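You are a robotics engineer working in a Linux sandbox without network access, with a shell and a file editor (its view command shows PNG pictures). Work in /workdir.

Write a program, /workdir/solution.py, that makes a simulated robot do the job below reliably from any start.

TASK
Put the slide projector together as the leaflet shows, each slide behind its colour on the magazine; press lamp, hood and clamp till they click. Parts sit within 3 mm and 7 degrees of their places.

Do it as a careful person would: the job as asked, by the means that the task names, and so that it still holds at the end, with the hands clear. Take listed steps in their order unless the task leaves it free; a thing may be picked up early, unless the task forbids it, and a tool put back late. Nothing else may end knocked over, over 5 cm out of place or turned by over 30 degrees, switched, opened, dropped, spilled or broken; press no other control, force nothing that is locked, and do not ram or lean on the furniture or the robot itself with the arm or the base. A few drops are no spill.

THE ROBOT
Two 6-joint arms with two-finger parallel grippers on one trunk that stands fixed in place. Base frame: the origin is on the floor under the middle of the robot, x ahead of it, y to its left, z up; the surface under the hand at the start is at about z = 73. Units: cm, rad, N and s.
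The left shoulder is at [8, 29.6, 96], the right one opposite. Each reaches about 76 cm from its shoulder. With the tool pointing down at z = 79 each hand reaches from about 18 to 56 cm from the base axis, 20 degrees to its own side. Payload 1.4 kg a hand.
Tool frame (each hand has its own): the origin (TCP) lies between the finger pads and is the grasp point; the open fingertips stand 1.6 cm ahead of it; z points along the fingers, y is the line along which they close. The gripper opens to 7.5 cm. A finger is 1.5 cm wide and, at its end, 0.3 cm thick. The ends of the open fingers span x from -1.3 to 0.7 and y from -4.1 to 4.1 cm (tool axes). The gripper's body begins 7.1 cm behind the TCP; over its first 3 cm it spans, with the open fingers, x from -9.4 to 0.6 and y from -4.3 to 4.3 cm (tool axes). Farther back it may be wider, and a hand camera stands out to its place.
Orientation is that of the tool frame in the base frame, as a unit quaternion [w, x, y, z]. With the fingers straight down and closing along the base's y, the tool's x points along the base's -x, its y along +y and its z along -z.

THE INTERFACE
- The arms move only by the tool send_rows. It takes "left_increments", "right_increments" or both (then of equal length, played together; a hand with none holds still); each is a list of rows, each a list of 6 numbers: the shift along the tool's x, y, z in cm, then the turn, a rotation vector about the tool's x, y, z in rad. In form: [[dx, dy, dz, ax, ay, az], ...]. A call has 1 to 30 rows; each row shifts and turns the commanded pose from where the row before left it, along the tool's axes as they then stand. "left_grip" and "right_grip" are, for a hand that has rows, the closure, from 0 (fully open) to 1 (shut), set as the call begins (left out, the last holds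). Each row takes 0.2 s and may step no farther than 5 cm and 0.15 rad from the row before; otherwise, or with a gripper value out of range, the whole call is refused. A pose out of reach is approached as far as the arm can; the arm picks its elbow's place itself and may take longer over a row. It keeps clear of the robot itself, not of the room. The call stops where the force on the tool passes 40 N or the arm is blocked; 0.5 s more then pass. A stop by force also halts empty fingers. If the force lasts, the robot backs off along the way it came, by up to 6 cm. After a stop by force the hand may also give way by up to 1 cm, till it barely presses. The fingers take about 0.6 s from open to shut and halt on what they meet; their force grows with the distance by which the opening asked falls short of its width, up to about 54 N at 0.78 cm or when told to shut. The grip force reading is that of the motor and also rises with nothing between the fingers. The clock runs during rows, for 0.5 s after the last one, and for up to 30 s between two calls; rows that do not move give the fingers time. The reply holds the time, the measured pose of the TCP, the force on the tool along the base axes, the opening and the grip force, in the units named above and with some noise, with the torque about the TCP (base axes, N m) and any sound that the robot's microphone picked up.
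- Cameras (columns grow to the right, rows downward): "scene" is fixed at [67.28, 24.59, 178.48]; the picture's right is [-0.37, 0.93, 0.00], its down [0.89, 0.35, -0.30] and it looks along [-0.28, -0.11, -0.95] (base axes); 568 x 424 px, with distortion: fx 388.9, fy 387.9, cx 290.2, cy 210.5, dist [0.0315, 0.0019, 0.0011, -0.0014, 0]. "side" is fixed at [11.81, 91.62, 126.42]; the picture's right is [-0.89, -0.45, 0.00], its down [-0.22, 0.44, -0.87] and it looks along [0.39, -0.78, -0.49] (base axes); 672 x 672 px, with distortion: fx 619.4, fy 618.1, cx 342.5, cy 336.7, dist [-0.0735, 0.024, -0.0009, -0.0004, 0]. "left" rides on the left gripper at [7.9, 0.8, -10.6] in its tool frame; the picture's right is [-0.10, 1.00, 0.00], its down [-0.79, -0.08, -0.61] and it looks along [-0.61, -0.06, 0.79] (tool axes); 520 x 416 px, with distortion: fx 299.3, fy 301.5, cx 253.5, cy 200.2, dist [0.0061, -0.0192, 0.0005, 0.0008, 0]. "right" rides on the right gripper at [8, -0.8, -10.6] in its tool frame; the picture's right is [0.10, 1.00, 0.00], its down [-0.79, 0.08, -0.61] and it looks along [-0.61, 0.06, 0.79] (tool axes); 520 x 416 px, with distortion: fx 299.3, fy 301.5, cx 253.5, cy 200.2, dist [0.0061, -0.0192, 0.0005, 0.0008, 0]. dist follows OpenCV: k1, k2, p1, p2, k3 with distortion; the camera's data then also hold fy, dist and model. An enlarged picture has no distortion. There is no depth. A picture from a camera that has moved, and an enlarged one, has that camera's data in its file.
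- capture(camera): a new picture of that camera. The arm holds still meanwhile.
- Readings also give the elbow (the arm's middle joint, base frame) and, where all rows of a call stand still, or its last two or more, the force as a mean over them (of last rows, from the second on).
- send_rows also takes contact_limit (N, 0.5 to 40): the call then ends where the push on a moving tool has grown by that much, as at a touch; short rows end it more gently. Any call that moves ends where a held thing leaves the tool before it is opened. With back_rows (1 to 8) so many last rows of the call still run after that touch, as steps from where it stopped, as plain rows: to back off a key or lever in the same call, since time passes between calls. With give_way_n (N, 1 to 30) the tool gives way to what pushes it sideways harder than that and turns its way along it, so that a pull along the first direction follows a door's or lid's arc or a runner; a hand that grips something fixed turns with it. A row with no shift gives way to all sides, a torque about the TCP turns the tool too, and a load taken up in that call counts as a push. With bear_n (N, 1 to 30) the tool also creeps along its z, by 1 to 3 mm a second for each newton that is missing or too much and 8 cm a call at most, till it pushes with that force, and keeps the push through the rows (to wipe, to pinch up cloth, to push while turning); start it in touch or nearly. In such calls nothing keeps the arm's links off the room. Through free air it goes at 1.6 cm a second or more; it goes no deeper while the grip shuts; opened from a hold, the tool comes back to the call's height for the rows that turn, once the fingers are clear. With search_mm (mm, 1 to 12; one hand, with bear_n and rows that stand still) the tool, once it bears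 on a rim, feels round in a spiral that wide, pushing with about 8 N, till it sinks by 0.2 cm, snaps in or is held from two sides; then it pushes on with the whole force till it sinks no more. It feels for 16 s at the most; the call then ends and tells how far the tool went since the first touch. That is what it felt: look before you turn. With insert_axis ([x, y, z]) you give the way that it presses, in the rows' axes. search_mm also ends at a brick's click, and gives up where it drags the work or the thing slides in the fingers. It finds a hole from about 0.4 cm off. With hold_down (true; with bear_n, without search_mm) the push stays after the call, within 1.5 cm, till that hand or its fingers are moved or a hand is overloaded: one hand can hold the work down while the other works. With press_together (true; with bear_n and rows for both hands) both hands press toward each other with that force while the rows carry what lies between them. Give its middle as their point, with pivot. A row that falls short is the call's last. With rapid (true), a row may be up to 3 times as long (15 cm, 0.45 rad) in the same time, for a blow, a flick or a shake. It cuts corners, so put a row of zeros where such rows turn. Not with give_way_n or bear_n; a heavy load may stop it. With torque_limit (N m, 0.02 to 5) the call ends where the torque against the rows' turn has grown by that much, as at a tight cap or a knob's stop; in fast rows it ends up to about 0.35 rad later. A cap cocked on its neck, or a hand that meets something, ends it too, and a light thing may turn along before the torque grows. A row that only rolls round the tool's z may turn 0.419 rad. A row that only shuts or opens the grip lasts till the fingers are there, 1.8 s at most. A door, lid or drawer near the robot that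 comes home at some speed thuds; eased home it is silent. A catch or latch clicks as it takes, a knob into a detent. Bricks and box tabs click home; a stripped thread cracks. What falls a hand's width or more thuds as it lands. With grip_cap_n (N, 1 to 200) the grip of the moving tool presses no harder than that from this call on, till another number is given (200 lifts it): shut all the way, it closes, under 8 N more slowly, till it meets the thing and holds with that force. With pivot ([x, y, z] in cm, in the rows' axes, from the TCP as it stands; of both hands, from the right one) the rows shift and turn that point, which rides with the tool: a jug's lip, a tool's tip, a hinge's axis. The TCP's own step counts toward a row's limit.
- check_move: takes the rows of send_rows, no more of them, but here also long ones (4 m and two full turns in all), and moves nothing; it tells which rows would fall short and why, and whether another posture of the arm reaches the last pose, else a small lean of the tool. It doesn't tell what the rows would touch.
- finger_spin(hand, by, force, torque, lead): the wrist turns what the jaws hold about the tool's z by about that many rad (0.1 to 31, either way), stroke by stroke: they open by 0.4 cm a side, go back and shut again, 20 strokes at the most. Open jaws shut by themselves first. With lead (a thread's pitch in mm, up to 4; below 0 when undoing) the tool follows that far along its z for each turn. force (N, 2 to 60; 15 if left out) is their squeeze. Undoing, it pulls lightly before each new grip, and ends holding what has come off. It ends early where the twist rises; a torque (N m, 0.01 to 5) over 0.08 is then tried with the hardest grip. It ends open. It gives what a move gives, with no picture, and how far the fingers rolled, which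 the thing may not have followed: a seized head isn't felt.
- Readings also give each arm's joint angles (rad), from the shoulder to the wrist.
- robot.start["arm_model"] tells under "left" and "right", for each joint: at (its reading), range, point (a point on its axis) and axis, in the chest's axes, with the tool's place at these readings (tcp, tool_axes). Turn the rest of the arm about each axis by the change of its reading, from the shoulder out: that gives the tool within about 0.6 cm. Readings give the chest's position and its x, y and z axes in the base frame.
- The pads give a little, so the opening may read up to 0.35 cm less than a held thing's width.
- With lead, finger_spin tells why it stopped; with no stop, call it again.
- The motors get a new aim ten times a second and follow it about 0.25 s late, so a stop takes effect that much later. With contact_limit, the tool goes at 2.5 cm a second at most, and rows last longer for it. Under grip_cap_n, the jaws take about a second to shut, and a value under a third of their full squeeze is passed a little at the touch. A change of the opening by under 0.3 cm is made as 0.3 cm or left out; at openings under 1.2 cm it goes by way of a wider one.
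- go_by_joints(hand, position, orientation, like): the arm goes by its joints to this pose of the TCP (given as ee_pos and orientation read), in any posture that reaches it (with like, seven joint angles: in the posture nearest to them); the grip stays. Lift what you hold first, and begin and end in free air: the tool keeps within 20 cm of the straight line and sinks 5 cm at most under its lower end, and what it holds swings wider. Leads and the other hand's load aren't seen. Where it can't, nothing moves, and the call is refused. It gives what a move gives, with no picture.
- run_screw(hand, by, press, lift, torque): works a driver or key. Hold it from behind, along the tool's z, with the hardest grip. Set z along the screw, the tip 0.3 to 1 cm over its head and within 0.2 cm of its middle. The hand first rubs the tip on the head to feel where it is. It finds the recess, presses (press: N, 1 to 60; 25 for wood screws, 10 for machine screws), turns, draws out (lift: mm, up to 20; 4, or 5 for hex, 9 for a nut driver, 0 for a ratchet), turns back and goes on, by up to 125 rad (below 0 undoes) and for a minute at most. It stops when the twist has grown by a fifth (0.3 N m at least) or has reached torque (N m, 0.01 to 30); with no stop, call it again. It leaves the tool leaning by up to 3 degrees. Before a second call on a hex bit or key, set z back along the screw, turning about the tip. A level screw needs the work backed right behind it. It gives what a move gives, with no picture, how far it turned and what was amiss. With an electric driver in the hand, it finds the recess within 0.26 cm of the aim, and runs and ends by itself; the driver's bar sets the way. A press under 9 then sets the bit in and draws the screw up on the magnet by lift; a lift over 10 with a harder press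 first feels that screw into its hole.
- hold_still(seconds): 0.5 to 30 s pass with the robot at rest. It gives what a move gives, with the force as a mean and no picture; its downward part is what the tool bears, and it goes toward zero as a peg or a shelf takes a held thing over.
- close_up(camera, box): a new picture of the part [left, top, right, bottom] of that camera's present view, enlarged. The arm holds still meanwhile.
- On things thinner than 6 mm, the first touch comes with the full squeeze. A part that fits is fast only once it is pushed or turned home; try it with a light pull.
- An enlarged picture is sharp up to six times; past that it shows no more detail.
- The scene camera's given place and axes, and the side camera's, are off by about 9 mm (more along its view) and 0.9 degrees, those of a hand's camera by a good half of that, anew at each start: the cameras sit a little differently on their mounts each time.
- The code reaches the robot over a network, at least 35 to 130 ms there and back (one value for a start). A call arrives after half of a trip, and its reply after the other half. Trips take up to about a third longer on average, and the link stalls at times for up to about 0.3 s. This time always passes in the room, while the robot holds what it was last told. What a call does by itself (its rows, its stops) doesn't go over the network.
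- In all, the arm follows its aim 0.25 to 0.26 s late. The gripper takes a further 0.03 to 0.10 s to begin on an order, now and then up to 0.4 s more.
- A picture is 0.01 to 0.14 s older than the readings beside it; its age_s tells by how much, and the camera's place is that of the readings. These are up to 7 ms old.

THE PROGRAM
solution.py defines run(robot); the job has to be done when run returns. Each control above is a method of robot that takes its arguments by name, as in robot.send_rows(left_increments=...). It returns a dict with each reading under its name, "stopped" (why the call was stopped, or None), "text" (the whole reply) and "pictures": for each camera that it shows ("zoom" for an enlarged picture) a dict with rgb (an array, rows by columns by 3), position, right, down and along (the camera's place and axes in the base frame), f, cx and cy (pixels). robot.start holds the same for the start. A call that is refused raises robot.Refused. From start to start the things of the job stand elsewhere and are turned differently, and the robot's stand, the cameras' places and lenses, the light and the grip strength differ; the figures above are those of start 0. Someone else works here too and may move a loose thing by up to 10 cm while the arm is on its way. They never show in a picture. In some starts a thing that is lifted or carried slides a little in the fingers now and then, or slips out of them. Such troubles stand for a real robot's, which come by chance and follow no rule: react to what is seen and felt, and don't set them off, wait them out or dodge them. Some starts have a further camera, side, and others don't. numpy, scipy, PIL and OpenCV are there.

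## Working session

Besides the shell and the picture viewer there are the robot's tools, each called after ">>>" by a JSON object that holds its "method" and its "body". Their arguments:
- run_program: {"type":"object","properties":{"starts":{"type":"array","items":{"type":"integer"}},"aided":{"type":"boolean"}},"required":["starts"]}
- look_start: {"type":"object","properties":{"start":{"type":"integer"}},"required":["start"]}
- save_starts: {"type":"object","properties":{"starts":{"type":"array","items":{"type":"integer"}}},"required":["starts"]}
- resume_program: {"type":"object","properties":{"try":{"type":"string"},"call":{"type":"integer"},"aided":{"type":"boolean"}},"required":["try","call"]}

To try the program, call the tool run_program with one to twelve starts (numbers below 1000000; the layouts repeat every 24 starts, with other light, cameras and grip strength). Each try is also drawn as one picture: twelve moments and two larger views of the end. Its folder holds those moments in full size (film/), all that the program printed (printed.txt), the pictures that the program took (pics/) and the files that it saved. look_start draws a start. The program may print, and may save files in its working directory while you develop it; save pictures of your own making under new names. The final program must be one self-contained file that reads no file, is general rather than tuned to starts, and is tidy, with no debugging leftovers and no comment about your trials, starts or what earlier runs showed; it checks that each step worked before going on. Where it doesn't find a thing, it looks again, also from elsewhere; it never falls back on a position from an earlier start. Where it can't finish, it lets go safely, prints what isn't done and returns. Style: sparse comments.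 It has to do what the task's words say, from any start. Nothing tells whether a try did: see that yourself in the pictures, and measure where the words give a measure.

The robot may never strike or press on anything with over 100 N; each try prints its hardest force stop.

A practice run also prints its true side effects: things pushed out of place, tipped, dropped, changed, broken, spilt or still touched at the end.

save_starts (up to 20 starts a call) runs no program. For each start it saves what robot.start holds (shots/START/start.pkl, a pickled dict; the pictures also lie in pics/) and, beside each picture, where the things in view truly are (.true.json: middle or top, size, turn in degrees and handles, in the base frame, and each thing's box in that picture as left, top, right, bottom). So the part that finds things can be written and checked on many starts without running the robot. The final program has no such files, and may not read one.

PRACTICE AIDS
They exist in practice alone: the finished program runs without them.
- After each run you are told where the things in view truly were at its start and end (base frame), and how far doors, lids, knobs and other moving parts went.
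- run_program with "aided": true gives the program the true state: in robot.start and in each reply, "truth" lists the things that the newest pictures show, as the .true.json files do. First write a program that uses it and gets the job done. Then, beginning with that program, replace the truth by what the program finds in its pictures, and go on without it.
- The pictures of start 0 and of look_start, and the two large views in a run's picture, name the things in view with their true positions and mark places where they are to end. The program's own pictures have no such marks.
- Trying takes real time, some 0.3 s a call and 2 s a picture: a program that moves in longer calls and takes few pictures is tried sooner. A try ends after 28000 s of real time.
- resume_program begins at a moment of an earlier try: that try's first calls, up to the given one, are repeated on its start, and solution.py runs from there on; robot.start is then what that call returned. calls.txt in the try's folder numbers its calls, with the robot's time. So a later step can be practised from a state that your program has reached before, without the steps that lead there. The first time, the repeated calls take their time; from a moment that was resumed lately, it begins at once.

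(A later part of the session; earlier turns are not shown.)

View /workdir/v/a.png

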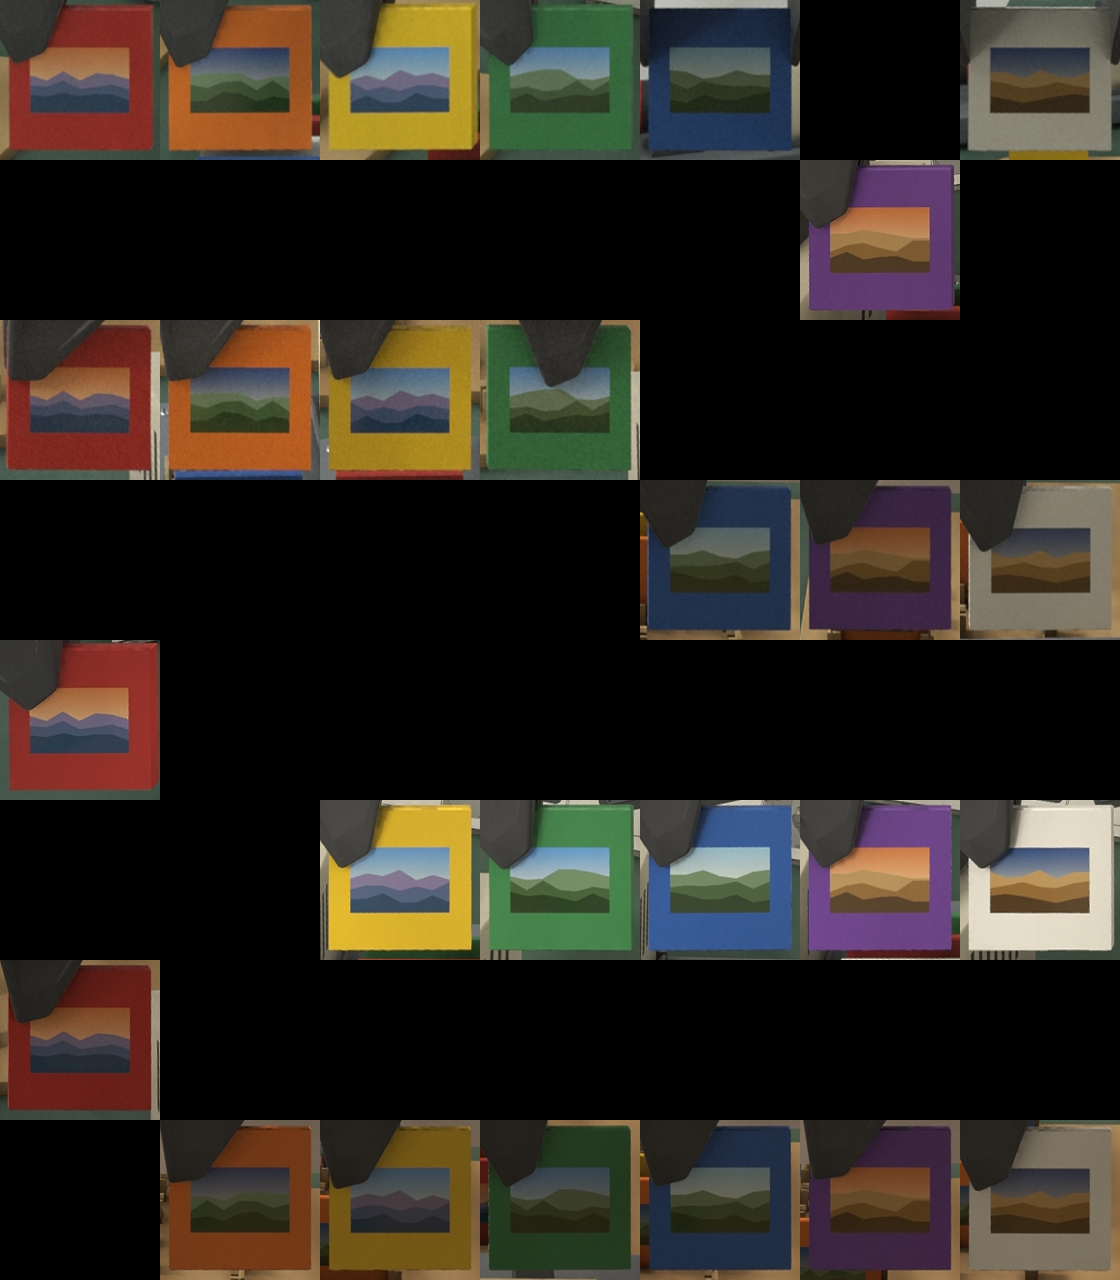

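```bash
cd /workdir; cat src/plan.py
```

```text
DOWN = np.diag([-1.0, 1, -1])


def hand_points():
    """Points on the hand: place at zero opening, the side of the finger they move with, and the room they need."""
    out = []
    for z in [*np.arange(1.55, -3, -0.38), *np.arange(-3.5, -7, -0.9)]:
        back, thick = np.interp(-z, [-1.55, 5.3], [-0.6, -9.4]), np.interp(-z, [-1.55, 1.1, 5.3], [0.3, 0.8, 2.4])
        for x in np.linspace(0.7, back, int((0.7 - back) / (0.4 if z > -3 else 1.0)) + 2):
            room = 0.13 + 0.06 * max(-z, 0)
            out += [(x, s * y, z, s, room) for s in SIGNS for y in (max(-0.03 * z, 0), thick)]
    out += [(x, y, z, 0, 0.7) for x in np.linspace(-9.4, 0.7, 6) for y in np.linspace(-4.3, 4.3, 6) for z in (-7.1, -9)]
    out += [(x - 4.4, y, z, 0, 0.9) for z, r in ((-11, 3.2), (-13.5, 3.2), (-16, 4), (-18.5, 4.2), (-21, 4.2), (-25, 4)) for x, y in circle(r, n=10)]
    out += [(x, 0, -12.4, 0, 1.2) for x in (0, 2, 4, 6)] + [(-9.3, y, -11, 0, 0.7) for y in (-1.6, 1.6)]
    out += [(8.7 + x, y, -12.1 + z, 0, 0.6) for x, z in circle(1.5, n=4) for y in (-1.8, 0, 1.8)]
    out = np.array(out)
    out = out[bunched(out[:, :3] + np.outer(out[:, 3], 9 * EY))]
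    return out[:, :3], out[:, 3], out[:, 4]


HAND, FINGER_SIDE, ROOM = hand_points()
PAD = (FINGER_SIDE != 0) & (np.abs(HAND[:, 1]) < 0.06) & (HAND[:, 2] > -1.5)
HULL = HAND[ConvexHull(HAND).vertices]
TIPS = np.array([(x, y, 1.5) for x in (-0.3, 0.5) for y in (-0.1, 0.1)])
TIGHT, SWAY = 0.5 * ROOM - 0.05, 0.02 * np.maximum(-HAND[:, 2], 0)


def hand_at(opening):
    return HAND + np.outer(FINGER_SIDE * opening / 2, EY)


def clearance(T, points, room, scene, limit=0.3):
    """For each pose, the least distance from the table and from the things that its points keep beyond their room; exact up to limit."""
    T, fill = np.float32(T).reshape(-1, 4, 4), np.minimum(np.arange(-(-len(points) // BUNCH) * BUNCH), len(points) - 1).reshape(-1, BUNCH)
    points, room = np.float32(points)[fill], np.broadcast_to(np.float32(room), len(points))[fill]
    middle = (points.min(1) + points.max(1)) / 2
    size = (np.linalg.norm(points - middle[:, None], axis=2) + room).max(1) + limit
    centres, least = middle @ T[:, :3, :3].transpose(0, 2, 1) + T[:, None, :3, 3], np.full(len(T), limit, np.float32)
    i, j = np.nonzero(centres[..., 2] < TOP + size)
    np.minimum.at(least, i, ((points[j] @ T[i, 2, :3, None])[..., 0] + T[i, 2, 3:] - TOP - room[j]).min(1))
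    i, j = np.nonzero((centres[..., 2] < TOP + 14 + size) & (least > -1)[:, None])
    low, high = (centres[i, j] - size[j, None]).T.copy(), (centres[i, j] + size[j, None]).T.copy()
    for model, pose in scene:
        corners = apply(pose, model.corners)
        k = np.flatnonzero(np.all([(high[n] > corners[:, n].min()) & (low[n] < corners[:, n].max()) for n in range(3)], 0))
        if len(k):
            gaps = model.distance(apply(inv(pose), centres[i[k], j[k]]))
            k = k[(gaps < size[j[k]] + 0.1) & (least[i[k]] > -0.1)]
            local = np.float32(inv(pose)) @ T[i[k]]
            P = points[j[k]] @ local[:, :3, :3].transpose(0, 2, 1) + local[:, None, :3, 3]
            np.minimum.at(least, i[k], (model.distance(P) - room[j[k]]).min(1))
    return least


def raised(T, way):
    out = T.copy()
    out[..., :3, 3] += way
    return out


def leaning(yaw, tilt=0.0):
    """Fingers pointing down, then leant toward a heading, with the camera behind them."""
    return rot(EZ, yaw) @ rot(EY, -tilt) @ DOWN


def heading(arm, point):
    x, y = (point - arm.kin.base)[:2]
    return np.arctan2(y, x)


def reach_to(arm, point):
    return np.linalg.norm((point - arm.kin.base)[..., :2], axis=-1)


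def on_tips(point, yaws, tilts, rolls):
    """Tool poses whose shut fingertips rest on a point."""
    turns = [leaning(yaw, tilt) @ rot(EZ, roll) for yaw, tilt, roll in product(yaws, np.radians(tilts), np.radians(rolls))]
    return np.array([frame(R, point - R @ np.average(TIPS, 0, np.exp(-TIPS @ R[2] / 0.1))) for R in turns])


def way_out(T):
    """The direction in which open fingers leave a part: between straight up and straight back."""
    y, z = T[..., :3, 1], T[..., :3, 2]
    return unit(EZ - y * y[..., 2:] - z)


class Grasps:
    """The ways of holding one kind of part: tool poses in the part's frame, with width and cost."""

    def __init__(self, poses, widths, costs):
        self.poses, self.widths, self.costs = map(np.array, (poses, widths, costs))

    @classmethod
    def around(cls, model, families):
        """Each family is a closing axis, a width, points on the part, spots on the pads that meet them, and a cost."""
        poses, widths, costs = [], [], []
        for axis, width, anchors, spots, cost in families:
            first = np.cross(axis, EZ if abs(axis[2]) < 0.5 else EX)
            zs = [rot(axis, a) @ first for a in np.radians(np.arange(0, 360, 7.5))]
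            R = np.array([np.column_stack([np.cross(s * axis, z), s * axis, z]) for z in zs for s in SIGNS])
            for x, z, least, dearer in spots:
                T = np.array([frame(r, anchor - r @ [x, 0, z]) for anchor in anchors for r in R])
                gaps = model.distance(hand_at(width + 0.3) @ T[:, :3, :3].transpose(0, 2, 1) + T[:, None, :3, 3])
                touch = np.minimum(*[(gaps[:, PAD & (FINGER_SIDE == s)] < 0.28).sum(1) for s in SIGNS])
                good = ((gaps - np.where(FINGER_SIDE, 0.05, ROOM)).min(1) > 0) & (touch >= least)
                lever = np.linalg.norm(np.cross(T[:, :3, 3] + z * T[:, :3, 2] - model.centre, axis)[:, :2], axis=1)
                poses.append(T[good])
                widths.append(np.full(good.sum(), width))
                costs.append((cost + dearer + 2.0 / np.maximum(touch, 1) + 0.04 * lever)[good])
        return cls(*map(np.concatenate, (poses, widths, costs)))


FULL, TIP, CORNERS = [(-0.2, 0.75, 5, 0)], [(0.05, 1.1, 3, 0.4)], [(0.55, 1.4, 1, 0.6), (-0.45, 1.4, 1, 0.6)]


def plate_grasps(thickness, inset, edge_cost):
    ring = [(0, y, z) for y in (-inset, 0, inset) for z in (-inset, 0, inset) if y or z]
    along, spots = (-1.6, -0.8, 0, 0.8, 1.6), FULL + TIP + CORNERS
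    return [(EX, thickness, ring, FULL, 0), (EY, 5.0, [(0, 0, v) for v in along], spots, edge_cost), (EZ, 5.0, [(0, v, 0) for v in along], spots, edge_cost)]


def spins(axis, count):
    return [turn(axis, 2 * np.pi * k / count) for k in range(count)]


FAMILIES = {
    'lamp': [(EY, 2.2, [(0, 0, z) for z in (2.6, 3.2, 3.8, 4.5)], FULL + TIP, 0), (EZ, 6.0, [(0, 0, 3.0)], FULL + TIP, 1.0)],
    'mirror': plate_grasps(0.6, 1.6, 0.6), 'filter': plate_grasps(0.4, 1.6, 0.6), 'condenser': plate_grasps(0.78, 2.0, 0),
    **{c: plate_grasps(0.3, 1.65, 1.5) for c in LABELS},
    'hood': [(EY, 2.9, [(x, 0, z) for x in (-4.1, -3, -1.8, -0.5, 1, 2.2) for z in (7.7, 8.05)], FULL + TIP, 0),
             (EZ, 6.8, [(s * 5.7, t * 2.8, 3.4) for s in SIGNS for t in SIGNS], FULL, 0.5), (EX, 0.25, [(-6.475, y, 1.2) for y in (-1.2, 1.2)], FULL, 1),
             (EY, 0.25, [(x, s * 3.565, 1.2) for x in (-3, 0, 3) for s in SIGNS], FULL, 0.5)],
    'lens': [(EY, 3.82, [(x, 0, 0) for x in (-1.6, -1, -0.5, 0, 0.4)], FULL + TIP, 0), (EY, 4.36, [(2.7, 0, 0)], FULL + TIP, 0.7),
             (EY, 4.3, [(3.3, 0, 0), (-3.2, 0, 0)], FULL + TIP, 1.5)],
    'clamp': [(EY, 5.26, [(x, 0, z) for x in (-0.6, 0, 0.6) for z in (0.9, 1.6, 2.3, 3.0)], FULL, 0),
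              *[(EY, 0.68, [(x, s * 2.29, z) for x in (-0.6, 0.6) for z in (0.9, 1.7)], FULL + TIP, 1) for s in SIGNS],
              (EZ, 0.63, [(x, y, 3.365) for x in (-0.6, 0.6) for y in (-1, 0, 1)], FULL + TIP, 1),
              (EZ, 3.68, [(x, s * 2.29, 1.84) for x in (-0.5, 0.5) for s in SIGNS], FULL, 1),
              (EX, 2.4, [(0, y, 3.1) for y in (-2.15, 0, 2.15)], FULL + TIP, 0.5)],
    'magazine': [(EY, 5.67, [(x, 0, 1.7) for x in (-4, -2, 0, 2, 4)], FULL, 0), (EX, 0.32, [(-5.5, y, 1.8) for y in (-0.6, 0.6)], FULL, 1.5),
                 (EY, 5.67, [(x, 0, 0.9) for x in (0, 2, 4)], FULL, 0.5), (EZ, 2.6, [(x, s * 2.0, 1.3) for x in (0.75, 3.75) for s in SIGNS], FULL, 0.5),
                 *[(EY, 0.9, [(x, s * 2.38, 1.6) for x in (-2.25, -0.75, 0.75, 2.25)], FULL, 0.7) for s in SIGNS]],
    'projector': [(EX, 0.8, [(GATE_X, AXIS_Y + y, 8.7) for y in (-2.4, -1.2, 0, 1.2, 2.4)], FULL, 0),
                  (EY, 6.4, [(GATE_X, AXIS_Y, 6.2)], FULL, 1.5), (EY, 6.4, [(GATE_X, AXIS_Y, 8.2)], FULL, 2.0)]}
SQUARE = [a @ b for a in spins(EX, 4) for b in spins(EZ, 2)]
ALIKE = {'lamp': spins(EZ, 36), 'lens': spins(EX, 36), 'mirror': spins(EX, 4), 'filter': SQUARE, 'condenser': SQUARE, 'clamp': spins(EZ, 2),
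         'hood': [np.eye(4)], 'magazine': [np.eye(4)], **{c: [a @ b for a in spins(EX, 2) for b in spins(EZ, 2)] for c in LABELS}}
ROUND = {'lamp': EZ, 'lens': EX}
STANDS = {'lamp': [turn(EY, np.pi / 2)], 'lens': [np.eye(4)], 'hood': spins(EY, 4), 'magazine': spins(EY, 4)[::3],
          'condenser': [*spins(EX, 4), *spins(EY, 4)[1::2]], 'clamp': spins(EY, 4), **{c: spins(EY, 4)[1::2] for c in ('mirror', 'filter', *LABELS)}}
HOLDERS = [(tray, (x, HOLDER_Y, BOARD + 2.5), half, 1.9) for tray, slots in (('optics tray', OPTICS_HOLDERS), ('slide tray', SLIDE_HOLDERS)) for x, half in slots]
HOLDERS += [('projector', (x, AXIS_Y, AXIS_Z), half, 2.5) for x, half in SLOTS.values()]
PICK_GAP, DROP_GAP, BACK_OFF, REGRASP = 0.45, 0.28, 5.0, 2.5


@lru_cache(None)
def grasps_of(kind):
    return Grasps.around(MODELS[kind], FAMILIES[kind])


def ease(arm, T, lift):
    """The cost of working at tool poses: infinite out of reach, least upright and well within it."""
    q, spare, free = arm.solve(T)
    cost = np.full(len(T), np.inf)
    k = np.flatnonzero((spare > 0.5) & (free > 0.06))
    for way in (lift * EZ, BACK_OFF * way_out(T[k])) if len(k) else ():
        _, more_spare, more_free = arm.solve(raised(T[k], way))
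        spare[k], free[k] = np.minimum(spare[k], more_spare + 0.3), np.minimum(free[k], more_free + 0.02)
    tips = T[:, :2, 3:] + T[:, :2, :3] @ np.array([arm.kin.wrist, (10, 0, -12), (0, 0, 1.5)]).T - arm.kin.base[:2, None]
    k = (spare > 0.5) & (free > 0.06) & (tips[:, 0, 0] > 8) & (np.linalg.norm(tips, axis=1) > [15, 13, 16]).all(1)
    cost[k] = (np.maximum(1.2 - spare / 3, 0) ** 2 + np.maximum(1 - free / 0.25, 0) ** 2 + 2.0 * (1 + T[:, 2, 2]) ** 2 + 0.5 * (1 + T[:, 2, 2]))[k]
    return cost


class Station:
    """Like poses of a part at one place, with the cost of each grasp there, by arm, in the best of them."""

    def __init__(self, kind, poses, gaps=PICK_GAP, extra=0.0, holder=None, stops=(1.0,), skews=0.0):
        self.model, self.poses, self.holder, self.stops = MODELS[kind], np.array(poses), holder, stops
        self.gaps, self.extra, self.skews = [np.broadcast_to(x, len(poses)) for x in (gaps, extra, skews)]

    def estimate(self, arms, grasps):
        """Costs by arm, pose and grasp, with nothing in the way but the table."""
        T = (self.poses[:, None] @ grasps.poses).reshape(-1, 4, 4)
        cost, k = np.full((len(arms), len(T)), np.inf), np.flatnonzero(T[:, 2, 2] < -0.3)
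        k = k[(T[k, 2, :3] @ HULL.T).min(1) + T[k, 2, 3] > TOP - 0.15]
        cost[:, k] = [ease(arm, T[k], max(self.stops[0] + 1, 3)) for arm in arms] if len(k) else 0
        return cost.reshape(len(arms), len(self.poses), -1) + self.extra[:, None]

    def rate(self, arms, scene, grasps, itself=(), room=ROOM):
        T = (self.poses[:, None] @ grasps.poses).reshape(-1, 4, 4)
        opening = np.minimum(grasps.widths + 2 * self.gaps[:, None], 7.5).ravel()
        cost, shut = self.estimate(arms, grasps).reshape(len(arms), -1), np.tile(grasps.widths, len(self.poses))
        for width in np.unique(shut):
            k = np.flatnonzero((shut == width) & np.isfinite(cost).any(0))
            cost[:, k[clearance(raised(T[k], 0.2 * EZ), hand_at(width), room - 0.03, scene) <= 0]] = np.inf
        for width in np.unique(opening):
            k, least = np.flatnonzero((opening == width) & np.isfinite(cost).any(0)), NEAR
            for back, up in ((0, 0.2), (1.2, 0), (2.8, 0), (BACK_OFF, 0), (0, 2.5)):
                least = np.minimum(least, clearance(raised(T[k], back * way_out(T[k]) + up * EZ), hand_at(width), room, [*scene, *itself * (up < 1)]))
                cost[:, k[least <= 0]] = np.inf
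                k, least = k[least > 0], least[least > 0]
            cost[:, k] += 0.8 * np.maximum(1 - np.minimum(least, clearance(raised(T[k], 0.2 * EZ), hand_at(width), room + SWAY, scene)) / 0.3, 0)
        cost = cost.reshape(len(arms), len(self.poses), -1)
        self.grasps, self.cost, self.best = grasps, cost.min(1), cost.argmin(1)
        return self

    def tool(self, a, g):
        k = self.best[a, g]
        return self.poses[k] @ self.grasps.poses[g], min(self.grasps.widths[g] + 2 * self.gaps[k], 7.5)


def lying(thing):
    """The pose of a thing; a round one is spun so that its y axis is level."""
    T, axis = thing.pose, ROUND.get(thing.kind)
    level = np.cross(EZ, T[:3, :3] @ axis) if axis is not None else np.zeros(3)
    return T @ frame(Rot.align_vectors([axis, unit(level) @ T[:3, :3]], [axis, EY])[0].as_matrix()) if np.linalg.norm(level) > 0.3 else T


def twists(kind):
    return [turn(ROUND[kind], a) for a in np.radians([0, 25, -25, 180, 155, 205])] if kind in ROUND else [np.eye(4)]


def swung(thing, angle):
    """The poses of a thing turned on the spot: about its middle and, if it is round, about either end."""
    ends = [s * 0.7 * thing.model.radius * thing.pose[:3, :3] @ ROUND[thing.kind] for s in SIGNS if thing.kind in ROUND]
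    return [shift(P) @ turn(EZ, angle) @ shift(-P) @ lying(thing) @ S for P in thing.centre + [np.zeros(3), *ends] for S in twists(thing.kind)]


def start_station(thing, rough):
    """Where a part is taken; if rough, also with the fingers barely open, or askew so that they turn it as they close."""
    poses = [lying(thing) @ S for S in (ALIKE[thing.kind] if thing.kind in ROUND else [np.eye(4)])]
    slopes = [2.5 * T[2, 1] ** 2 * (thing.kind in ROUND) for T in poses]
    ways = [(T, room, slope + extra, 0) for T, slope in zip(poses, slopes) for room, extra in [(PICK_GAP, 0), (0.24, 1)][:1 + rough]]
    if rough and thing.parent is None:
        ways += [(T, 0.5 + 3 * a, 1.5 + 4 * a * a, s * a) for a in np.radians([12, 24, 36, 48]) for s in SIGNS for T in swung(thing, s * a)]
    poses, gaps, extra, skews = zip(*ways)
    return Station(thing.kind, poses, gaps, extra, skews=skews)


def resting(model, R, P):
    return frame(R, P - [*(R @ model.centre)[:2], (model.points @ R[2]).min()])


def inside(world, P):
    """How far a point lies within the table's edge."""
    return cv2.pointPolygonTest(np.float32(world.outline[:, :2]), (float(P[0]), float(P[1])), True)


def free_spots(world, thing, scene):
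    """Level places, well inside the table or a tray, that are far from everything and handy for one arm or for both."""
    size = np.sort(thing.model.high.max(0) - thing.model.centre)[1]
    ring = np.column_stack([circle(size + 0.3, n=8), np.zeros(8)])
< truncated lines 256-318 >
...  cost = first + second + grasps.costs
        order = np.argsort(cost)[:np.isfinite(cost).sum()]
        wanted.append(order[np.unique(turns[order], return_index=True)[1]])
    return np.unique(np.concatenate(wanted))


def connect(world, thing, start, goal, scene, room=ROOM):
    """The first move of the cheapest way between two rated stations, with up to three rests in between."""
    arms, grasps = world.arms, start.grasps
    taking, leaving = start.cost + grasps.costs, goal.cost + grasps.costs
    a, g = cheapest(taking + goal.cost)
    direct = Move(a, g, start, goal, taking[a, g] + goal.cost[a, g])
    if direct.cost <= taking.min() + leaving.min() + REGRASP:
        return direct
    stations = rests(world, thing, scene)
    if not stations:
        return direct
    wanted = shortlist(grasps, stations, [*start.cost, *goal.cost])
    some = Grasps(grasps.poses[wanted], grasps.widths[wanted], grasps.costs[wanted])
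    cost, rated = np.float32([s.estimate(arms, some).min(1) for s in stations]), set()
    retaking = cost.copy()
    while True:
        holding, waiting = [leaving[:, wanted]], []
        for _ in range(3):
            waiting.append((retaking + holding[-1]).min((1, 2)) + REGRASP)
            holding.append((cost + waiting[-1][:, None, None]).min(0) + some.costs)
        level, a, g = cheapest(total := np.array(holding[1:]) + start.cost[:, wanted])
        if total.min() >= direct.cost - 0.2:
            return direct
        path = [(cost[:, a, g] + waiting[level]).argmin()]
        for n in range(level, 0, -1):
            path.append((cost[(slice(None), *cheapest(retaking[path[-1]] + holding[n]))] + waiting[n - 1]).argmin())
        if rated.issuperset(path):
            return Move(a, wanted[g], start, stations[path[0]].rate(arms, scene, grasps, (), room), total.min())
        for k in set(path) - rated:
            cost[k] = stations[k].rate(arms, scene, some, (), room).cost
            retaking[k] = stations[k].rate(arms, scene, some, [(thing.model, stations[k].poses[0])]).cost
            rated.add(k)


def perches(thing, scene):
    """Spots near the corners of a part's top that fingertips can bear on."""
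    steps, eye = np.arange(-thing.model.radius, thing.model.radius, 0.15), thing.centre + 500 * EZ
    rays = unit(lift(np.array(list(product(steps, steps))), -500))
    depth, which = [x.reshape(len(steps), -1) for x in cast(eye, rays, [(thing.model, thing.pose), *scene])[:2]]
    margin = 0.15 * cv2.distanceTransform(np.uint8((which == 0) & (np.hypot(*np.gradient(depth, 0.15)) < 0.3)), cv2.DIST_L2, 3).ravel()
    tops, spots = (eye + rays * depth.reshape(-1, 1))[margin > min(0.7 * margin.max(), 0.9)], [thing.centre]
    for _ in range(min(len(tops), 4)):
        spots.append(tops[np.linalg.norm((tops[:, None] - spots)[..., :2], axis=2).min(1).argmax()])
    return spots[1:]


def trailing(thing, spot, way, swings):
    """How a spot on a part and the part itself move, centimetre by centimetre, when the spot is led along."""
    spots, poses = [spot], [thing.pose]
    for _ in range(10):
        lever = (spots[-1] - apply(poses[-1], thing.model.centre)) * [1, 1, 0]
        angle = swings * np.cross(lever, way)[2] / (lever @ lever + 0.4 * thing.model.radius ** 2)
        poses.append(shift(spots[-1] + way) @ turn(EZ, angle) @ shift(-spots[-1]) @ poses[-1])
        spots.append(spots[-1] + way)
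    return np.array(spots) - spot, np.array(poses)


def strokes(thing, arm, scene, by_top):
    """Ways to move a part without taking it: tool poses, opening, downward force, and the paths of the tool and of the part."""
    model, R, ways = thing.model, thing.pose[:3, :3], lift(circle(1, n=18), 0)
    halves, bottom = model.high.max(0) - model.centre, apply(thing.pose, model.points)[:, 2].min()
    yaws, tilts, rolls = heading(arm, thing.centre) + np.radians(np.arange(-45, 46, 15)), range(0, 76, 5), range(-90, 91, 30)
    if thing.kind in ROUND and abs((axis := R @ ROUND[thing.kind])[2]) < 0.5:
        # What can roll is drawn lengthwise with the fingers astride it, or rolled by them.
        top, radius = thing.centre + 0.7 * halves.min() * EZ, halves.min()
        for yaw, along in product(yaws, (-0.7, 0, 0.7)):
            if abs(square := axis @ (ahead := rot(EZ, yaw) @ EX)) > 0.75:
                P = top + along * halves.max() * axis
                yield on_tips(P, [yaw], tilts, [0]), 1.3 * radius / abs(square), 3.5, [trailing(thing, P, way, 0) for way in ways]
            elif not along:
                way = unit((square * axis - ahead) * [1, 1, 0])
                yield on_tips(top - 0.8 * radius * way, [yaw], tilts, [0]), 0.0, 2.5, [trailing(thing, top, way, 0)]
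        return
    # Drawn by its top, a part tips unless it reaches well ahead of the fingers.
    for P in perches(thing, scene) if by_top else ():
        ahead = (P + ways * 0.9 * (P[2] - bottom) - thing.centre) * [1, 1, 0] @ R
        yield on_tips(P, yaws[2:5], tilts, rolls), 0.0, 5.5, [trailing(thing, P, way, 0.3) for way in ways[(np.abs(ahead) < halves).all(1)]]
    level = np.argsort(np.abs(R[2]))[:2]
    for (i, j), s, t in product((level, level[::-1]), SIGNS, SIGNS):
        P, way = thing.centre + s * halves[i] * R[:, i] + t * (halves[j] - 1.2) * R[:, j], unit(-s * R[:, i] * [1, 1, 0])
        P[2] -= max(thing.centre[2] - bottom - 2.8, 0)
        if P[2] - bottom > 1 and model.distance(apply(inv(thing.pose), P[None]))[0] < 0.2:
            offsets, poses = trailing(thing, P, way, 0.3)
            yield on_tips(P - 1.5 * way, yaws[1:6], tilts, rolls), 0.0, 0.0, [(np.vstack([0 * way, offsets[1:n] + 1.3 * way]), poses[:n]) for n in (5, 7, 9, 11)]


def hardship(world, thing, scene):
    """How hard a part is to take: by its distance, by the posture, and by how far askew the fingers would be."""
    angles, grasps = np.radians(np.arange(-60, 61, 12)), grasps_of(thing.kind)
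    poses = [shift(thing.centre) @ turn(EZ, a) @ shift(-thing.centre) @ lying(thing) for a in angles]
    there = Station(thing.kind, poses, extra=1.5 * (angles != 0) + 7 * np.abs(angles)).rate(world.arms, scene, grasps)
    return min((there.cost + grasps.costs).min(), 12) + max(min(reach_to(arm, thing.centre) for arm in world.arms) - 50, 0) / 5


def plan_stroke(world, thing, needed):
    """How to push or draw a part to where it is easier to take; unless that is needed, only for a clear gain."""
    scene, skin, choices = world.scene([thing]), apply(thing.pose, thing.model.skin(0.8)), []
    skin = apply(inv(thing.pose), np.maximum(skin, [-np.inf, -np.inf, np.quantile(world.level(skin), 0.9) + 0.5]))
    for a, arm in enumerate(world.arms):
        for T, opening, force, paths in strokes(thing, arm, scene, needed or thing.kind != 'hood'):
            hand, cost = hand_at(opening), ease(arm, T, 1.5)
            cost[clearance(raised(T, bool(force) * EZ), hand, 0.35 + 4 * SWAY, [(thing.model, thing.pose)]) <= 0] = np.inf
            T, cost = T[np.isfinite(cost)], cost[np.isfinite(cost)]
            for offsets, poses in paths if len(T) else ():
                room, tools = clearance(poses, skin, 0, scene), np.array([raised(T, way) for way in offsets])
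                free = np.array([r > room[0] - 0.1 and inside(world, P[:3, 3]) > thing.model.radius + 2 for r, P in zip(room, poses)])
                free &= [reach_to(arm, thing.centre + way) <= max(reach_to(arm, thing.centre), 55) for way in offsets]
                clear = np.minimum(clearance(tools, hand, TIGHT, scene), np.minimum(*arm.solve(tools.reshape(-1, 4, 4))[1:]) - 0.03) > 0
                lengths = np.cumprod(free[:, None] & clear.reshape(len(poses), -1), 0).sum(0) - 1
                slant = 0 if force else np.linalg.norm(T[:, :3, 2] - unit(offsets[-1]), axis=1)
                if (n := lengths[k := np.argmax(lengths - 0.5 * cost - 1.5 * slant)]) > 1:
                    start, end = Station(thing.kind, [thing.pose], 0), Thing(thing.name, poses[n])
                    start.grasps, start.best = Grasps([inv(thing.pose) @ T[k]], [opening], [0]), np.zeros((2, 1), int)
                    unsure = 0.015 * force * (T[k, 2, 3] - TOP) + 0.5 * abs(offsets[n] @ thing.pose[:3, :3] @ ROUND.get(thing.kind, np.zeros(3)))
                    choices.append(Stroke(a, start, end, 0.1 * cost[k] + unsure, offsets[:n + 1], force))
    choices = sorted(choices, key=lambda stroke: stroke.cost + reach_to(world.arms[stroke.a], stroke.second.centre) / 12 + bool(stroke.force))[:50]
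    for stroke in choices:
        stroke.cost += hardship(world, stroke.second, scene)
    best = min(choices, key=lambda stroke: stroke.cost, default=None)
    return best if best and best.cost < hardship(world, thing, scene) + (1 if needed else -1) else None


def plan_pick(world, thing, goal, bias, shoves=0):
    """How to take a part on its way to a goal, or to shift it first; bias gives extra costs by arm and grasp."""
    arms, scene, grasps = world.arms, world.scene([thing]), grasps_of(thing.kind)
    goal.rate(arms, scene, grasps)
    for rough in (False, True):
        start = start_station(thing, rough).rate(arms, scene, grasps, [(thing.model, thing.pose)])
        pads = (start.poses[start.best] - lying(thing)) @ grasps.poses @ [0, 0, 0.7, 1]
        start.cost += bias + 0.6 * np.linalg.norm(pads, axis=-1) * (start.skews[start.best] != 0)
        move = connect(world, thing, start, goal, scene)
        if move.cost < 11:
            break
    a, g = (move.a, move.g) if np.isfinite(move.cost) else cheapest(start.cost)
    awkward = start.cost[a, g] + 3 * abs(start.skews[start.best[a, g]]) > (3 + 0.4 * shoves ** 2 if np.isfinite(move.cost) else 1)
    return (awkward and thing.parent is None and np.isfinite(goal.cost.min()) and plan_stroke(world, thing, np.isinf(move.cost))) or move


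def in_hand(world, thing, more=None):
    """A station that allows only the present hold, which comes first among its grasps."""
    arm, start = thing.parent, Station(thing.kind, [thing.pose])
    parts = [Grasps([inv(thing.local)], [arm.width], [0]), *([more] if more else [])]
    start.grasps = Grasps(*[np.concatenate([getattr(g, k) for g in parts]) for k in ('poses', 'widths', 'costs')])
    start.cost = np.full((2, len(start.grasps.poses)), np.inf)
    start.cost[world.arms.index(arm), 0] = 0
    return start


def plan_rest(world, thing):
    """The easiest place to put a held part down."""
    a, start, scene = world.arms.index(thing.parent), in_hand(world, thing), world.scene([thing])
    moves = [Move(a, 0, start, s, s.rate(world.arms, scene, start.grasps, (), TIGHT - 0.1).cost[a, 0]) for s in rests(world, thing, scene)]
    return min(moves, key=lambda move: move.cost, default=Move(a, 0, start, start, np.inf))


def plan_place(world, thing, goal, firm):
    """Where to take a part as it now lies in the hand; straight to the goal only if the hold is firm."""
    start, scene = in_hand(world, thing, grasps_of(thing.kind)), world.scene([thing])
    goal.rate(world.arms, scene, start.grasps, (), TIGHT).cost[:, 0] += 0 if firm else np.inf
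    move = connect(world, thing, start, goal, scene, TIGHT)
    return move if np.isfinite(move.cost) else plan_rest(world, thing)


# Where the hands work on the projector: the line along which they close, their points, and their most lean.
WORK = {'filter': (EX, [(-11, AXIS_Y, 9), (-0.6, AXIS_Y, 9)], 40), 'hood': (EY, [(HOOD_X, AXIS_Y, 12), (HOOD_X, AXIS_Y, 17)], 24),
        'clamp': (EY, [(CRADLE_X, AXIS_Y, 8), (CRADLE_X, AXIS_Y, 10)], 40), 'magazine': (EY, [(*WELL, 6)], 32),
        'red': (EX, [(-3.5, WELL[1], 9), (5.5, WELL[1], 9)], 40)}


def pulls(world, done):
    """Free ways along the table for the projector, in the order of how well they bring it within reach."""
    projector = world['projector']
    steps = np.array([(-x, y, 0) for x in np.arange(0, 22.0) for y in np.arange(-10, 11, 2.0)])
    along = lambda ways: raised(np.tile(projector.pose, (len(ways), 1, 1)), ways)
    cost = 0.05 * np.linalg.norm(steps, axis=1) + 0.7 * steps.any(1)
    for name in set(WORK) - set(done):
        axis, points, most = WORK[name]
        turns = [rot(axis, a) @ rot(EZ, np.pi * (k + axis[0] / 2)) @ DOWN for a in np.radians(np.arange(-most, most + 1, 8)) for k in (0, 1)]
        T = along(steps)[:, None, None] @ np.array([[frame(R, P) for P in points] for R in turns])
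        strains = np.array([ease(arm, T.reshape(-1, 4, 4), 3).reshape(T.shape[:3]).max(2).min(1) for arm in world.arms])
        strains[np.argmax([np.linalg.norm(arm.kin.base - world.things.get(name, projector).centre) for arm in world.arms])] += 1.2
        cost += np.minimum(strains.min(0), 4)
    corners, scene = rectangle(-13.2, 13.2, -8.5, 8.5), world.scene([projector, *world.riders(projector)])
    rim = np.vstack([lift(np.linspace(a, b, 36), z) for a, b in zip(corners, np.roll(corners, 1, 0)) for z in (1.6, 3.4)])
    rooms = np.array([clearance(along(s * steps), rim, 0, [(model, raised(T, EZ)) for model, T in scene], 1.5) for s in np.linspace(0, 1, 20)])
    overhang = np.array([-min(inside(world, P + step) for P in apply(projector.pose, lift(corners, 0))) for step in steps])
    for k in np.argsort(cost + steps.any(1) * (0.8 * (1.5 - rooms[5:].min(0)) + 0.3 * np.maximum(overhang + 0.5, 0))):
        if not steps[k].any() or (rooms[:, k].min() > min(rooms[0, k], 0.55) - 0.12 and rooms[5:, k].min() > 0.05 and overhang[k] < 3):
            yield steps[k]


def plan_pull(world, done, hardness):
    """The best way for the projector of those that leave the next part easy enough to fit; none if it is best left alone."""
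    projector, steps, costs = world['projector'], [], []
    for step in pulls(world, done):
        new = len(steps) < 20 and all(np.linalg.norm(step - other) > 1.9 for other in steps)
        if not step.any() or (new and np.isfinite(plan_haul(world, step, 0).cost)):
            home, projector.local = projector.local, raised(projector.local, step)
            cost, projector.local = hardness(), home
            steps.append(step)
            costs.append(cost + 0.15 * len(costs))
            if cost < (9 if step.any() and len(steps) > 1 else np.inf):
                break
    step = steps[np.argmin(costs)]
    return step if step.any() and np.isfinite(min(costs)) else None


def plan_haul(world, step, bias):
    """How to hold the projector for a pull, away from the edge that the fingers could creep off."""
    projector, grasps = world['projector'], grasps_of('projector')
    start = Station('projector', [projector.pose]).rate(world.arms, world.scene([projector]), grasps, [(projector.model, projector.pose)])
    end = Station('projector', [raised(projector.pose, step)]).rate(world.arms, world.scene([projector, *world.riders(projector)]), grasps)
    ahead = (grasps.poses[:, 1, 3] + 0.75 * grasps.poses[:, 1, 2] - AXIS_Y) * (projector.pose[:3, 1] @ unit(step))
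    cost = start.cost + end.cost + grasps.costs + bias + 0.15 * np.maximum(ahead + 0.5, 0) ** 2
    return Move(*cheapest(cost), start, end, cost.min())
```

```bash
cd /workdir; sed -n 175,440p src/world.py
```

```text
def in_range(P):
    return 15 < P[0] < 105 and abs(P[1]) < 80


class World:
    """What is known about the arms, the cameras and the things on the table."""

    def __init__(self, start):
        self.filter, self.things, self.last_seen, self.taken_from = Filter(), {}, {}, {}
        self.arms = [Arm(side, start) for side in ('left', 'right')]
        for arm in self.arms:
            self.unlearn(arm)
        self.overhead = Place(pose_of(start['pictures']['scene']))
        A = both(self.overhead.pose)
        self.filter.reset(self.overhead, A @ spread([0.4, 0.4, 1.3], 0.6) @ A.T)
        self.outline, self.looks, self.missed, self.refuted = np.zeros((0, 3)), 0, [], []

    def __getitem__(self, name):
        return self.things[name]

    def unlearn(self, arm):
        arm.nudge(-arm.error)
        arm.camera.local, arm.camera.surprises = arm.mount, 0.0
        self.filter.reset(arm, np.diag(arm.DOUBT))
        self.filter.reset(arm.camera, spread(0.45, 0.4))

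    def scene(self, without=(), hands=False):
        out = [(t.model, t.pose) for t in self.things.values() if t not in without] + [(BEAM, np.eye(4))]
        return out + [(finger_model(round(arm.opening, 2)), arm.pose) for arm in self.arms if hands]

    def riders(self, place):
        return [r for t in self.things.values() if t.parent is place for r in (t, *self.riders(t))]

    def follow(self, arm, read):
        """Takes a new reading; the play in the joints is drawn anew as they turn."""
        before = arm.q
        arm.set(read)
        keep = np.ones(len(arm.DOUBT))
        keep[18:] = np.exp(-(np.abs(arm.q - before) + 0.3 * np.abs(arm.q - before).max()) / 0.3)
        self.filter.loosen(arm, np.diag(arm.DOUBT * (1 - keep ** 2)), keep)
        arm.nudge(arm.error * (keep - 1))

    def level(self, P):
        """The height of what lies under points: the table, a tray or the projector's deck."""
        height = np.zeros(np.shape(P)[:-1])
        for name, half, top in (('optics tray', (10.7, 15), BOARD), ('slide tray', (10.7, 15), BOARD), ('projector', (13.5, 8.8), DECK)):
            if name in self.things:
                height = np.maximum(height, top * (np.abs(apply(inv(self[name].pose), P)[..., :2]) < half).all(-1))
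        return TOP + height

    def seen_from(self, camera, place):
        point = place.pose[:3, 3]
        return place.terms(point) + [(owner, -J) for owner, J in camera.terms(point)]

    def absorb(self, view, camera, place, result, noise=BLUR):
        """Takes a fit into the filter; it must have been made with the camera's present pose."""
        seen, cov = inv(camera.pose) @ result.pose, self.filter.cov
        for _ in range(1 + 2 * (np.abs(difference(result.pose, place.pose)).max() > 0.5)):
            self.filter.cov = cov.copy()
            vector = result.info @ difference(camera.pose @ seen, place.pose) + result.pull
            self.filter.update(self.seen_from(camera, place), result.info, vector, noise)
        view.pose = camera.pose

    def measure(self, view, camera, thing, extra=0, start=None, near=None):
        """Fits a thing near where it is believed to be, or near some other pose."""
        cov, riders = 2.5 * self.filter.doubt(self.seen_from(camera, thing)) + spread(0.08, 0.4) + extra, self.riders(thing)
        carried = [(t.model, inv(thing.pose) @ t.pose) for t in riders]
        return fit(view, thing.model, thing.pose if near is None else near, cov, self.scene([thing, *riders], True), carried, start)

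    def best_along(self, view, camera, thing, result):
        """Most edges of a long part still fit when it has shifted lengthwise, so clearly better fits are sought along its axis."""
        other = self.measure(view, camera, thing, lengthwise(result.pose), near=result.pose)
        better = other.good and other.count > 100 and other.support > result.support + 0.04 and apart(other.pose, result.pose)[0] > 0.9
        return self.best_along(view, camera, thing, other) if better else result

    def upset(self, thing):
        """How a thing may have moved unseen: slid in the fingers, been pushed along the table, or knocked."""
        if isinstance(thing.parent, Arm):
            point, cov = np.array([0, 0, 0.7]), spread([0.5, 0.03, 0.5], [1.5, 10, 1.5])
        else:
            point = apply(thing.local, thing.model.centre)
            cov = spread([3.5, 3.5, 0.01], [0.05, 0.05, 10]) if thing.model.radius > 10 else spread([0.8, 0.8, 0.4], 12)
        lever = carry(point, thing.local[:3, 3])
        return lever @ cov @ lever.T

    def confirm(self, view, camera, thing, suspect=False):
        """Measures a thing, also farther off where it fits badly or is suspect, and learns from a good fit."""
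        result = self.measure(view, camera, thing)
        if result.count > 40 and not result.good:
            result = max(result, self.measure(view, camera, thing, start=result.pose), key=lambda f: f.merit)
        among_likes, wide = thing.kind in PLATES and isinstance(thing.parent, Thing) and not result.false, self.upset(thing)
        if thing.model.radius > 10 and result.count > 300:
            camera.surprises = 0.8 * camera.surprises + (not result.good or result.cost > 10)
        jumped = result.good and result.cost > 10 and thing.parent is None
        if jumped and not suspect and thing.model.radius > 10 and result.count < 200:
            return result
        if (suspect and not among_likes) or (result.count > 150 and not result.good and thing.parent is None):
            A = both(thing.parent.pose) if thing.parent else np.eye(6) * (1 if suspect or thing.model.radius < 10 else 0.25)
            other = self.measure(view, camera, thing, A @ wide @ A.T)
            least = result.support + (0.1 if result.good else 0.05 if result.fair else -0.02)
            if isinstance(thing.parent, Thing):
                least = max(result.support + 0.12, 0.55 - 0.12 * result.false) if other.count > 100 and self.oddness(thing.name, other.pose) < 1 else 1
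            if other.good and other.support > least:
                result, jumped = other, True
        if suspect and thing.kind in LONG and (other := self.best_along(view, camera, thing, result)) is not result:
            result, jumped, wide = other, True, wide + lengthwise(thing.local)
        if jumped:
            self.filter.loosen(thing, wide)
        if result.good or (result.fair and suspect):
            self.absorb(view, camera, thing, result, blur(view.eye, thing))
            thing.seen = self.looks
        elif result.count > 150 and result.support < (0.31 if result.count > 300 else 0.22) and thing.model.radius > 5:
            self.missed.append(thing)
        return result

    def observe(self, view, camera, focus=None):
        """Learns from all that a view shows, the large things first; returns the fit of the thing in focus."""
        self.looks, self.missed = self.looks + 1, []
        loose = [t for t in self.things.values() if t is not focus and t.name != 'leaflet' and (t.parent is None or t.model.radius > 5)]
        near = [t for t in loose if view.depth(t.centre) > 3 and view.holds(view.project(t.centre), -t.model.radius * view.f / view.depth(t.centre))]
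        counts = {t: len(Edges(view, t.model, t.pose, self.scene([t], True), 8).index) for t in near}
        for thing in sorted(near, key=lambda t: -counts[t] * t.model.radius ** 0.5):
            if counts[thing] >= 20:
                self.confirm(view, camera, thing)
        return self.confirm(view, camera, focus, True) if focus else None

    def put(self, name, pose, cov, parent=None):
        thing = self.things.setdefault(name, Thing(name, pose))
        thing.parent, thing.local = parent, inv(parent.pose) @ pose if parent else pose
        A = both(inv(parent.pose)) if parent else np.eye(6)
        self.filter.reset(thing, A @ cov @ A.T)
        return thing

    def forget(self, thing):
        self.last_seen[thing.name] = self.things.pop(thing.name).centre

    def hand_over(self, thing, parent, cov):
        """Lets a thing ride on another parent, or on none, from where it now is."""
        pose = thing.pose
        terms = thing.terms(pose[:3, 3]) + [(o, -J) for o, J in (parent.terms(pose[:3, 3]) if parent else [])]
        A = both(inv(parent.pose)) if parent else np.eye(6)
        own = sum(J for o, J in terms if o is thing)
        cov = cov + self.filter.doubt([(thing, own)])
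        self.filter.tie(thing, [(o, A @ J) for o, J in terms if o is not thing], A @ cov @ A.T)
        thing.parent, thing.local = parent, inv(parent.pose) @ pose if parent else pose

    def adopt(self, view, camera, name, result):
        """Starts a thing anew from a fit; large things lie flat on the table."""
        T, model = result.pose, MODELS[name.rstrip(' 12')]
        if model.radius > 10:
            flat = frame(rot(EZ, np.arctan2(T[1, 0], T[0, 0])), T[:3, 3] + (T[:3, 3] - view.eye) * (TOP - T[2, 3]) / (T[2, 3] - view.eye[2]))
            thing = self.put(name, flat, FLAT + spread([5, 5, 0], [0, 0, 10]))
        else:
            lever = carry(apply(T, model.centre), T[:3, 3])
            thing = self.put(name, T, lever @ spread([3, 3, 0.35], [5, 5, 15]) @ lever.T)
        self.absorb(view, camera, thing, result, BLUR if model.radius > 10 and name != 'leaflet' else 9 * BLUR + spread(0.3, 1) * (name == 'leaflet'))
        return thing

    def oddness(self, name, T):
        """How much speaks against a pose: another thing is there, it was not there before, it leans or has toppled, or it is on the dark projector."""
        model = MODELS[kind := name.rstrip(' 12')]
        centre, core = apply(T, model.centre), apply(T, 0.3 * model.centre + 0.7 * model.skin(0.8))
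        others = [t for t in self.things.values() if t.name != name and model.radius < 10]
        shared = max([(t.model.distance(apply(inv(t.pose), core + 0.6 * EZ * (t.model.radius > 10))) < 0.12).mean() for t in others], default=0)
        refuted = sum(n == name and np.linalg.norm(P - centre) < 0.42 * model.radius for n, P in self.refuted)
        fallen = sum([name != 'projector' and self.on_deck(centre), kind == 'magazine' and T[2, 2] < 0]) * (0.15 if name in self.taken_from else 0.4)
        leans = kind in PLATES and 0.3 < abs(T[2, 0]) < 0.9 and name not in self.taken_from
        return (shared > 0.35) + 0.15 * refuted + 0.1 * leans + fallen

    def on_deck(self, P):
        return self.level(P) > TOP + BOARD

    def discover(self, survey, camera, name, least=0.3):
        """Looks for a thing all over a view, and starts it anew where it is found."""
        kind, thing = name.rstrip(' 12'), self.things.get(name)
        scene = self.scene([thing, *self.riders(thing)] if thing else [], True)
        if MODELS[kind].radius > 10:
            found = survey.find(kind, scene, allowed=in_range, count=2)
        else:
            over_deck = lambda P: self.on_deck(P + (survey.view.eye - P) * (DECK + 1) / (survey.view.eye[2] - TOP))
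            in_reach = lambda P: in_range(P) and min(reach_to(arm, P) for arm in self.arms) < 80
            found = survey.find(kind, scene, self.level, lambda P: in_reach(P) and not over_deck(P), 4)
            found += survey.find(kind, scene, lambda P: TOP + DECK, over_deck, 2)
        if name in self.taken_from:
            # A part that has left the fingers may lean on something, or be back where it came from.
            for result in sorted(found, key=lambda f: -f.merit)[:6]:
                found.append(survey.refit(kind, result.pose, [1, 1, 1.5], 15, scene))
                found[-1].merit -= 0.07
            found.append(survey.refit(kind, self.taken_from[name], 0.3, 3, scene))
        merit, result = max(((f.merit - self.oddness(name, f.pose), f) for f in found), key=lambda pair: pair[0])
        if merit > least:
            thing = self.adopt(survey.view, camera, name, result)
            survey.take(thing.model, thing.pose)
        return merit > least

    def find_trays(self, survey):
        """Finds the two trays and what stands in their holders."""
        view = survey.view
        first = survey.find('board', self.scene(), allowed=in_range)[0].pose
        second = survey.find('board', self.scene(), allowed=lambda P: in_range(P) and np.linalg.norm(P - first[:3, 3]) > 25)[0].pose
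        ways = [[T, T @ turn(EZ, np.pi)] for T in (first, second)]
        holder = lambda T, x: T @ shift(x, HOLDER_Y, BOARD + 2.5)
        colours = lambda T: np.array([[survey.agreement(MODELS[c], holder(T, x)) for c in LABELS] for x, _ in SLIDE_HOLDERS])
        k, slides = max(((k, T) for k in (0, 1) for T in ways[k]), key=lambda way: colours(way[1]).max(1).sum())
        optics = max(ways[1 - k], key=lambda T: sum(survey.check(name, holder(T, x), spread(0.2, 2), self.scene()).merit
                                                    for name, x in (('mirror', -7.5), ('filter', 7.5))))
        for name, T in (('slide tray', inv(view.pose) @ slides), ('optics tray', inv(view.pose) @ optics)):
            result = survey.check(name, view.pose @ T, spread([0.3, 0.3, 0.7], 1), self.scene())
            if result.merit > 0.3:
                self.adopt(view, self.overhead, name, result)
        held, around = [], self.scene()
        if 'optics tray' in self.things:
            held += [(name, holder(self['optics tray'].pose, x), 'optics tray', 0.15) for name, x in (('mirror', -7.5), ('filter', 7.5))]
        if 'slide tray' in self.things:
            T = self['slide tray'].pose
            held += [(LABELS[c], holder(T, SLIDE_HOLDERS[h][0]), 'slide tray', 0.15) for h, c in zip(*linear_sum_assignment(-colours(T)))]
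            held.append(('lens', T @ shift(LENS_REST[0] + LENS_OFFSET, LENS_REST[1], 3.31), 'slide tray', 0.5))
        for name, T, tray, least in held:
            if survey.check(name, T, spread(0.08, 1), around + [(MODELS[n], P) for n, P, _, _ in held if n != name]).merit > least:
                survey.take(self.put(name, T, spread([0.06, 0.06, 0.03], [1.5, 1.5, 1]), self[tray]).model, T)

    def take_stock(self, survey, fitted=()):
        """Checks what is known against a view from overhead, and looks for all that is missing or has moved."""
        view, merits = survey.view, {}
        self.looks += 1
        for thing in sorted(self.things.values(), key=lambda t: -t.model.radius):
            if thing.model.radius > 10:
                merits[thing.name] = float(thing.name == 'leaflet' or self.confirm(view, self.overhead, thing, True).good)
            elif thing.name not in fitted and not any(arm.hides(view.eye, thing) for arm in self.arms):
                merits[thing.name] = survey.check(thing.kind, thing.pose, spread(0.15, 2), self.scene([thing], True)).merit + 0.2 * bool(thing.parent)
                if thing.kind in LONG and not thing.parent and merits[thing.name] > 0.35:
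                    self.discover(survey, self.overhead, thing.name, merits[thing.name] + 0.1)
            if 'tray' not in thing.name and merits.get(thing.name, 1) > 0.35:
                survey.take(thing.model, thing.pose, 0 if thing.name == 'projector' else -1)
        if not merits.get('projector'):
            self.discover(survey, self.overhead, 'projector')
        if not any('tray' in name for name in self.things):
            self.find_trays(survey)
        for name in ('leaflet', 'hood', 'magazine', 'lens', 'clamp', 'lamp', 'condenser 1', 'condenser 2', 'mirror', 'filter', *LABELS):
            if name not in self.things or merits.get(name, 1) <= 0.35:
                self.discover(survey, self.overhead, name, 0.45 if name in self.things else 0.3)
        if not len(self.outline):
            self.outline = view.on_level(survey.outline, TOP)
```

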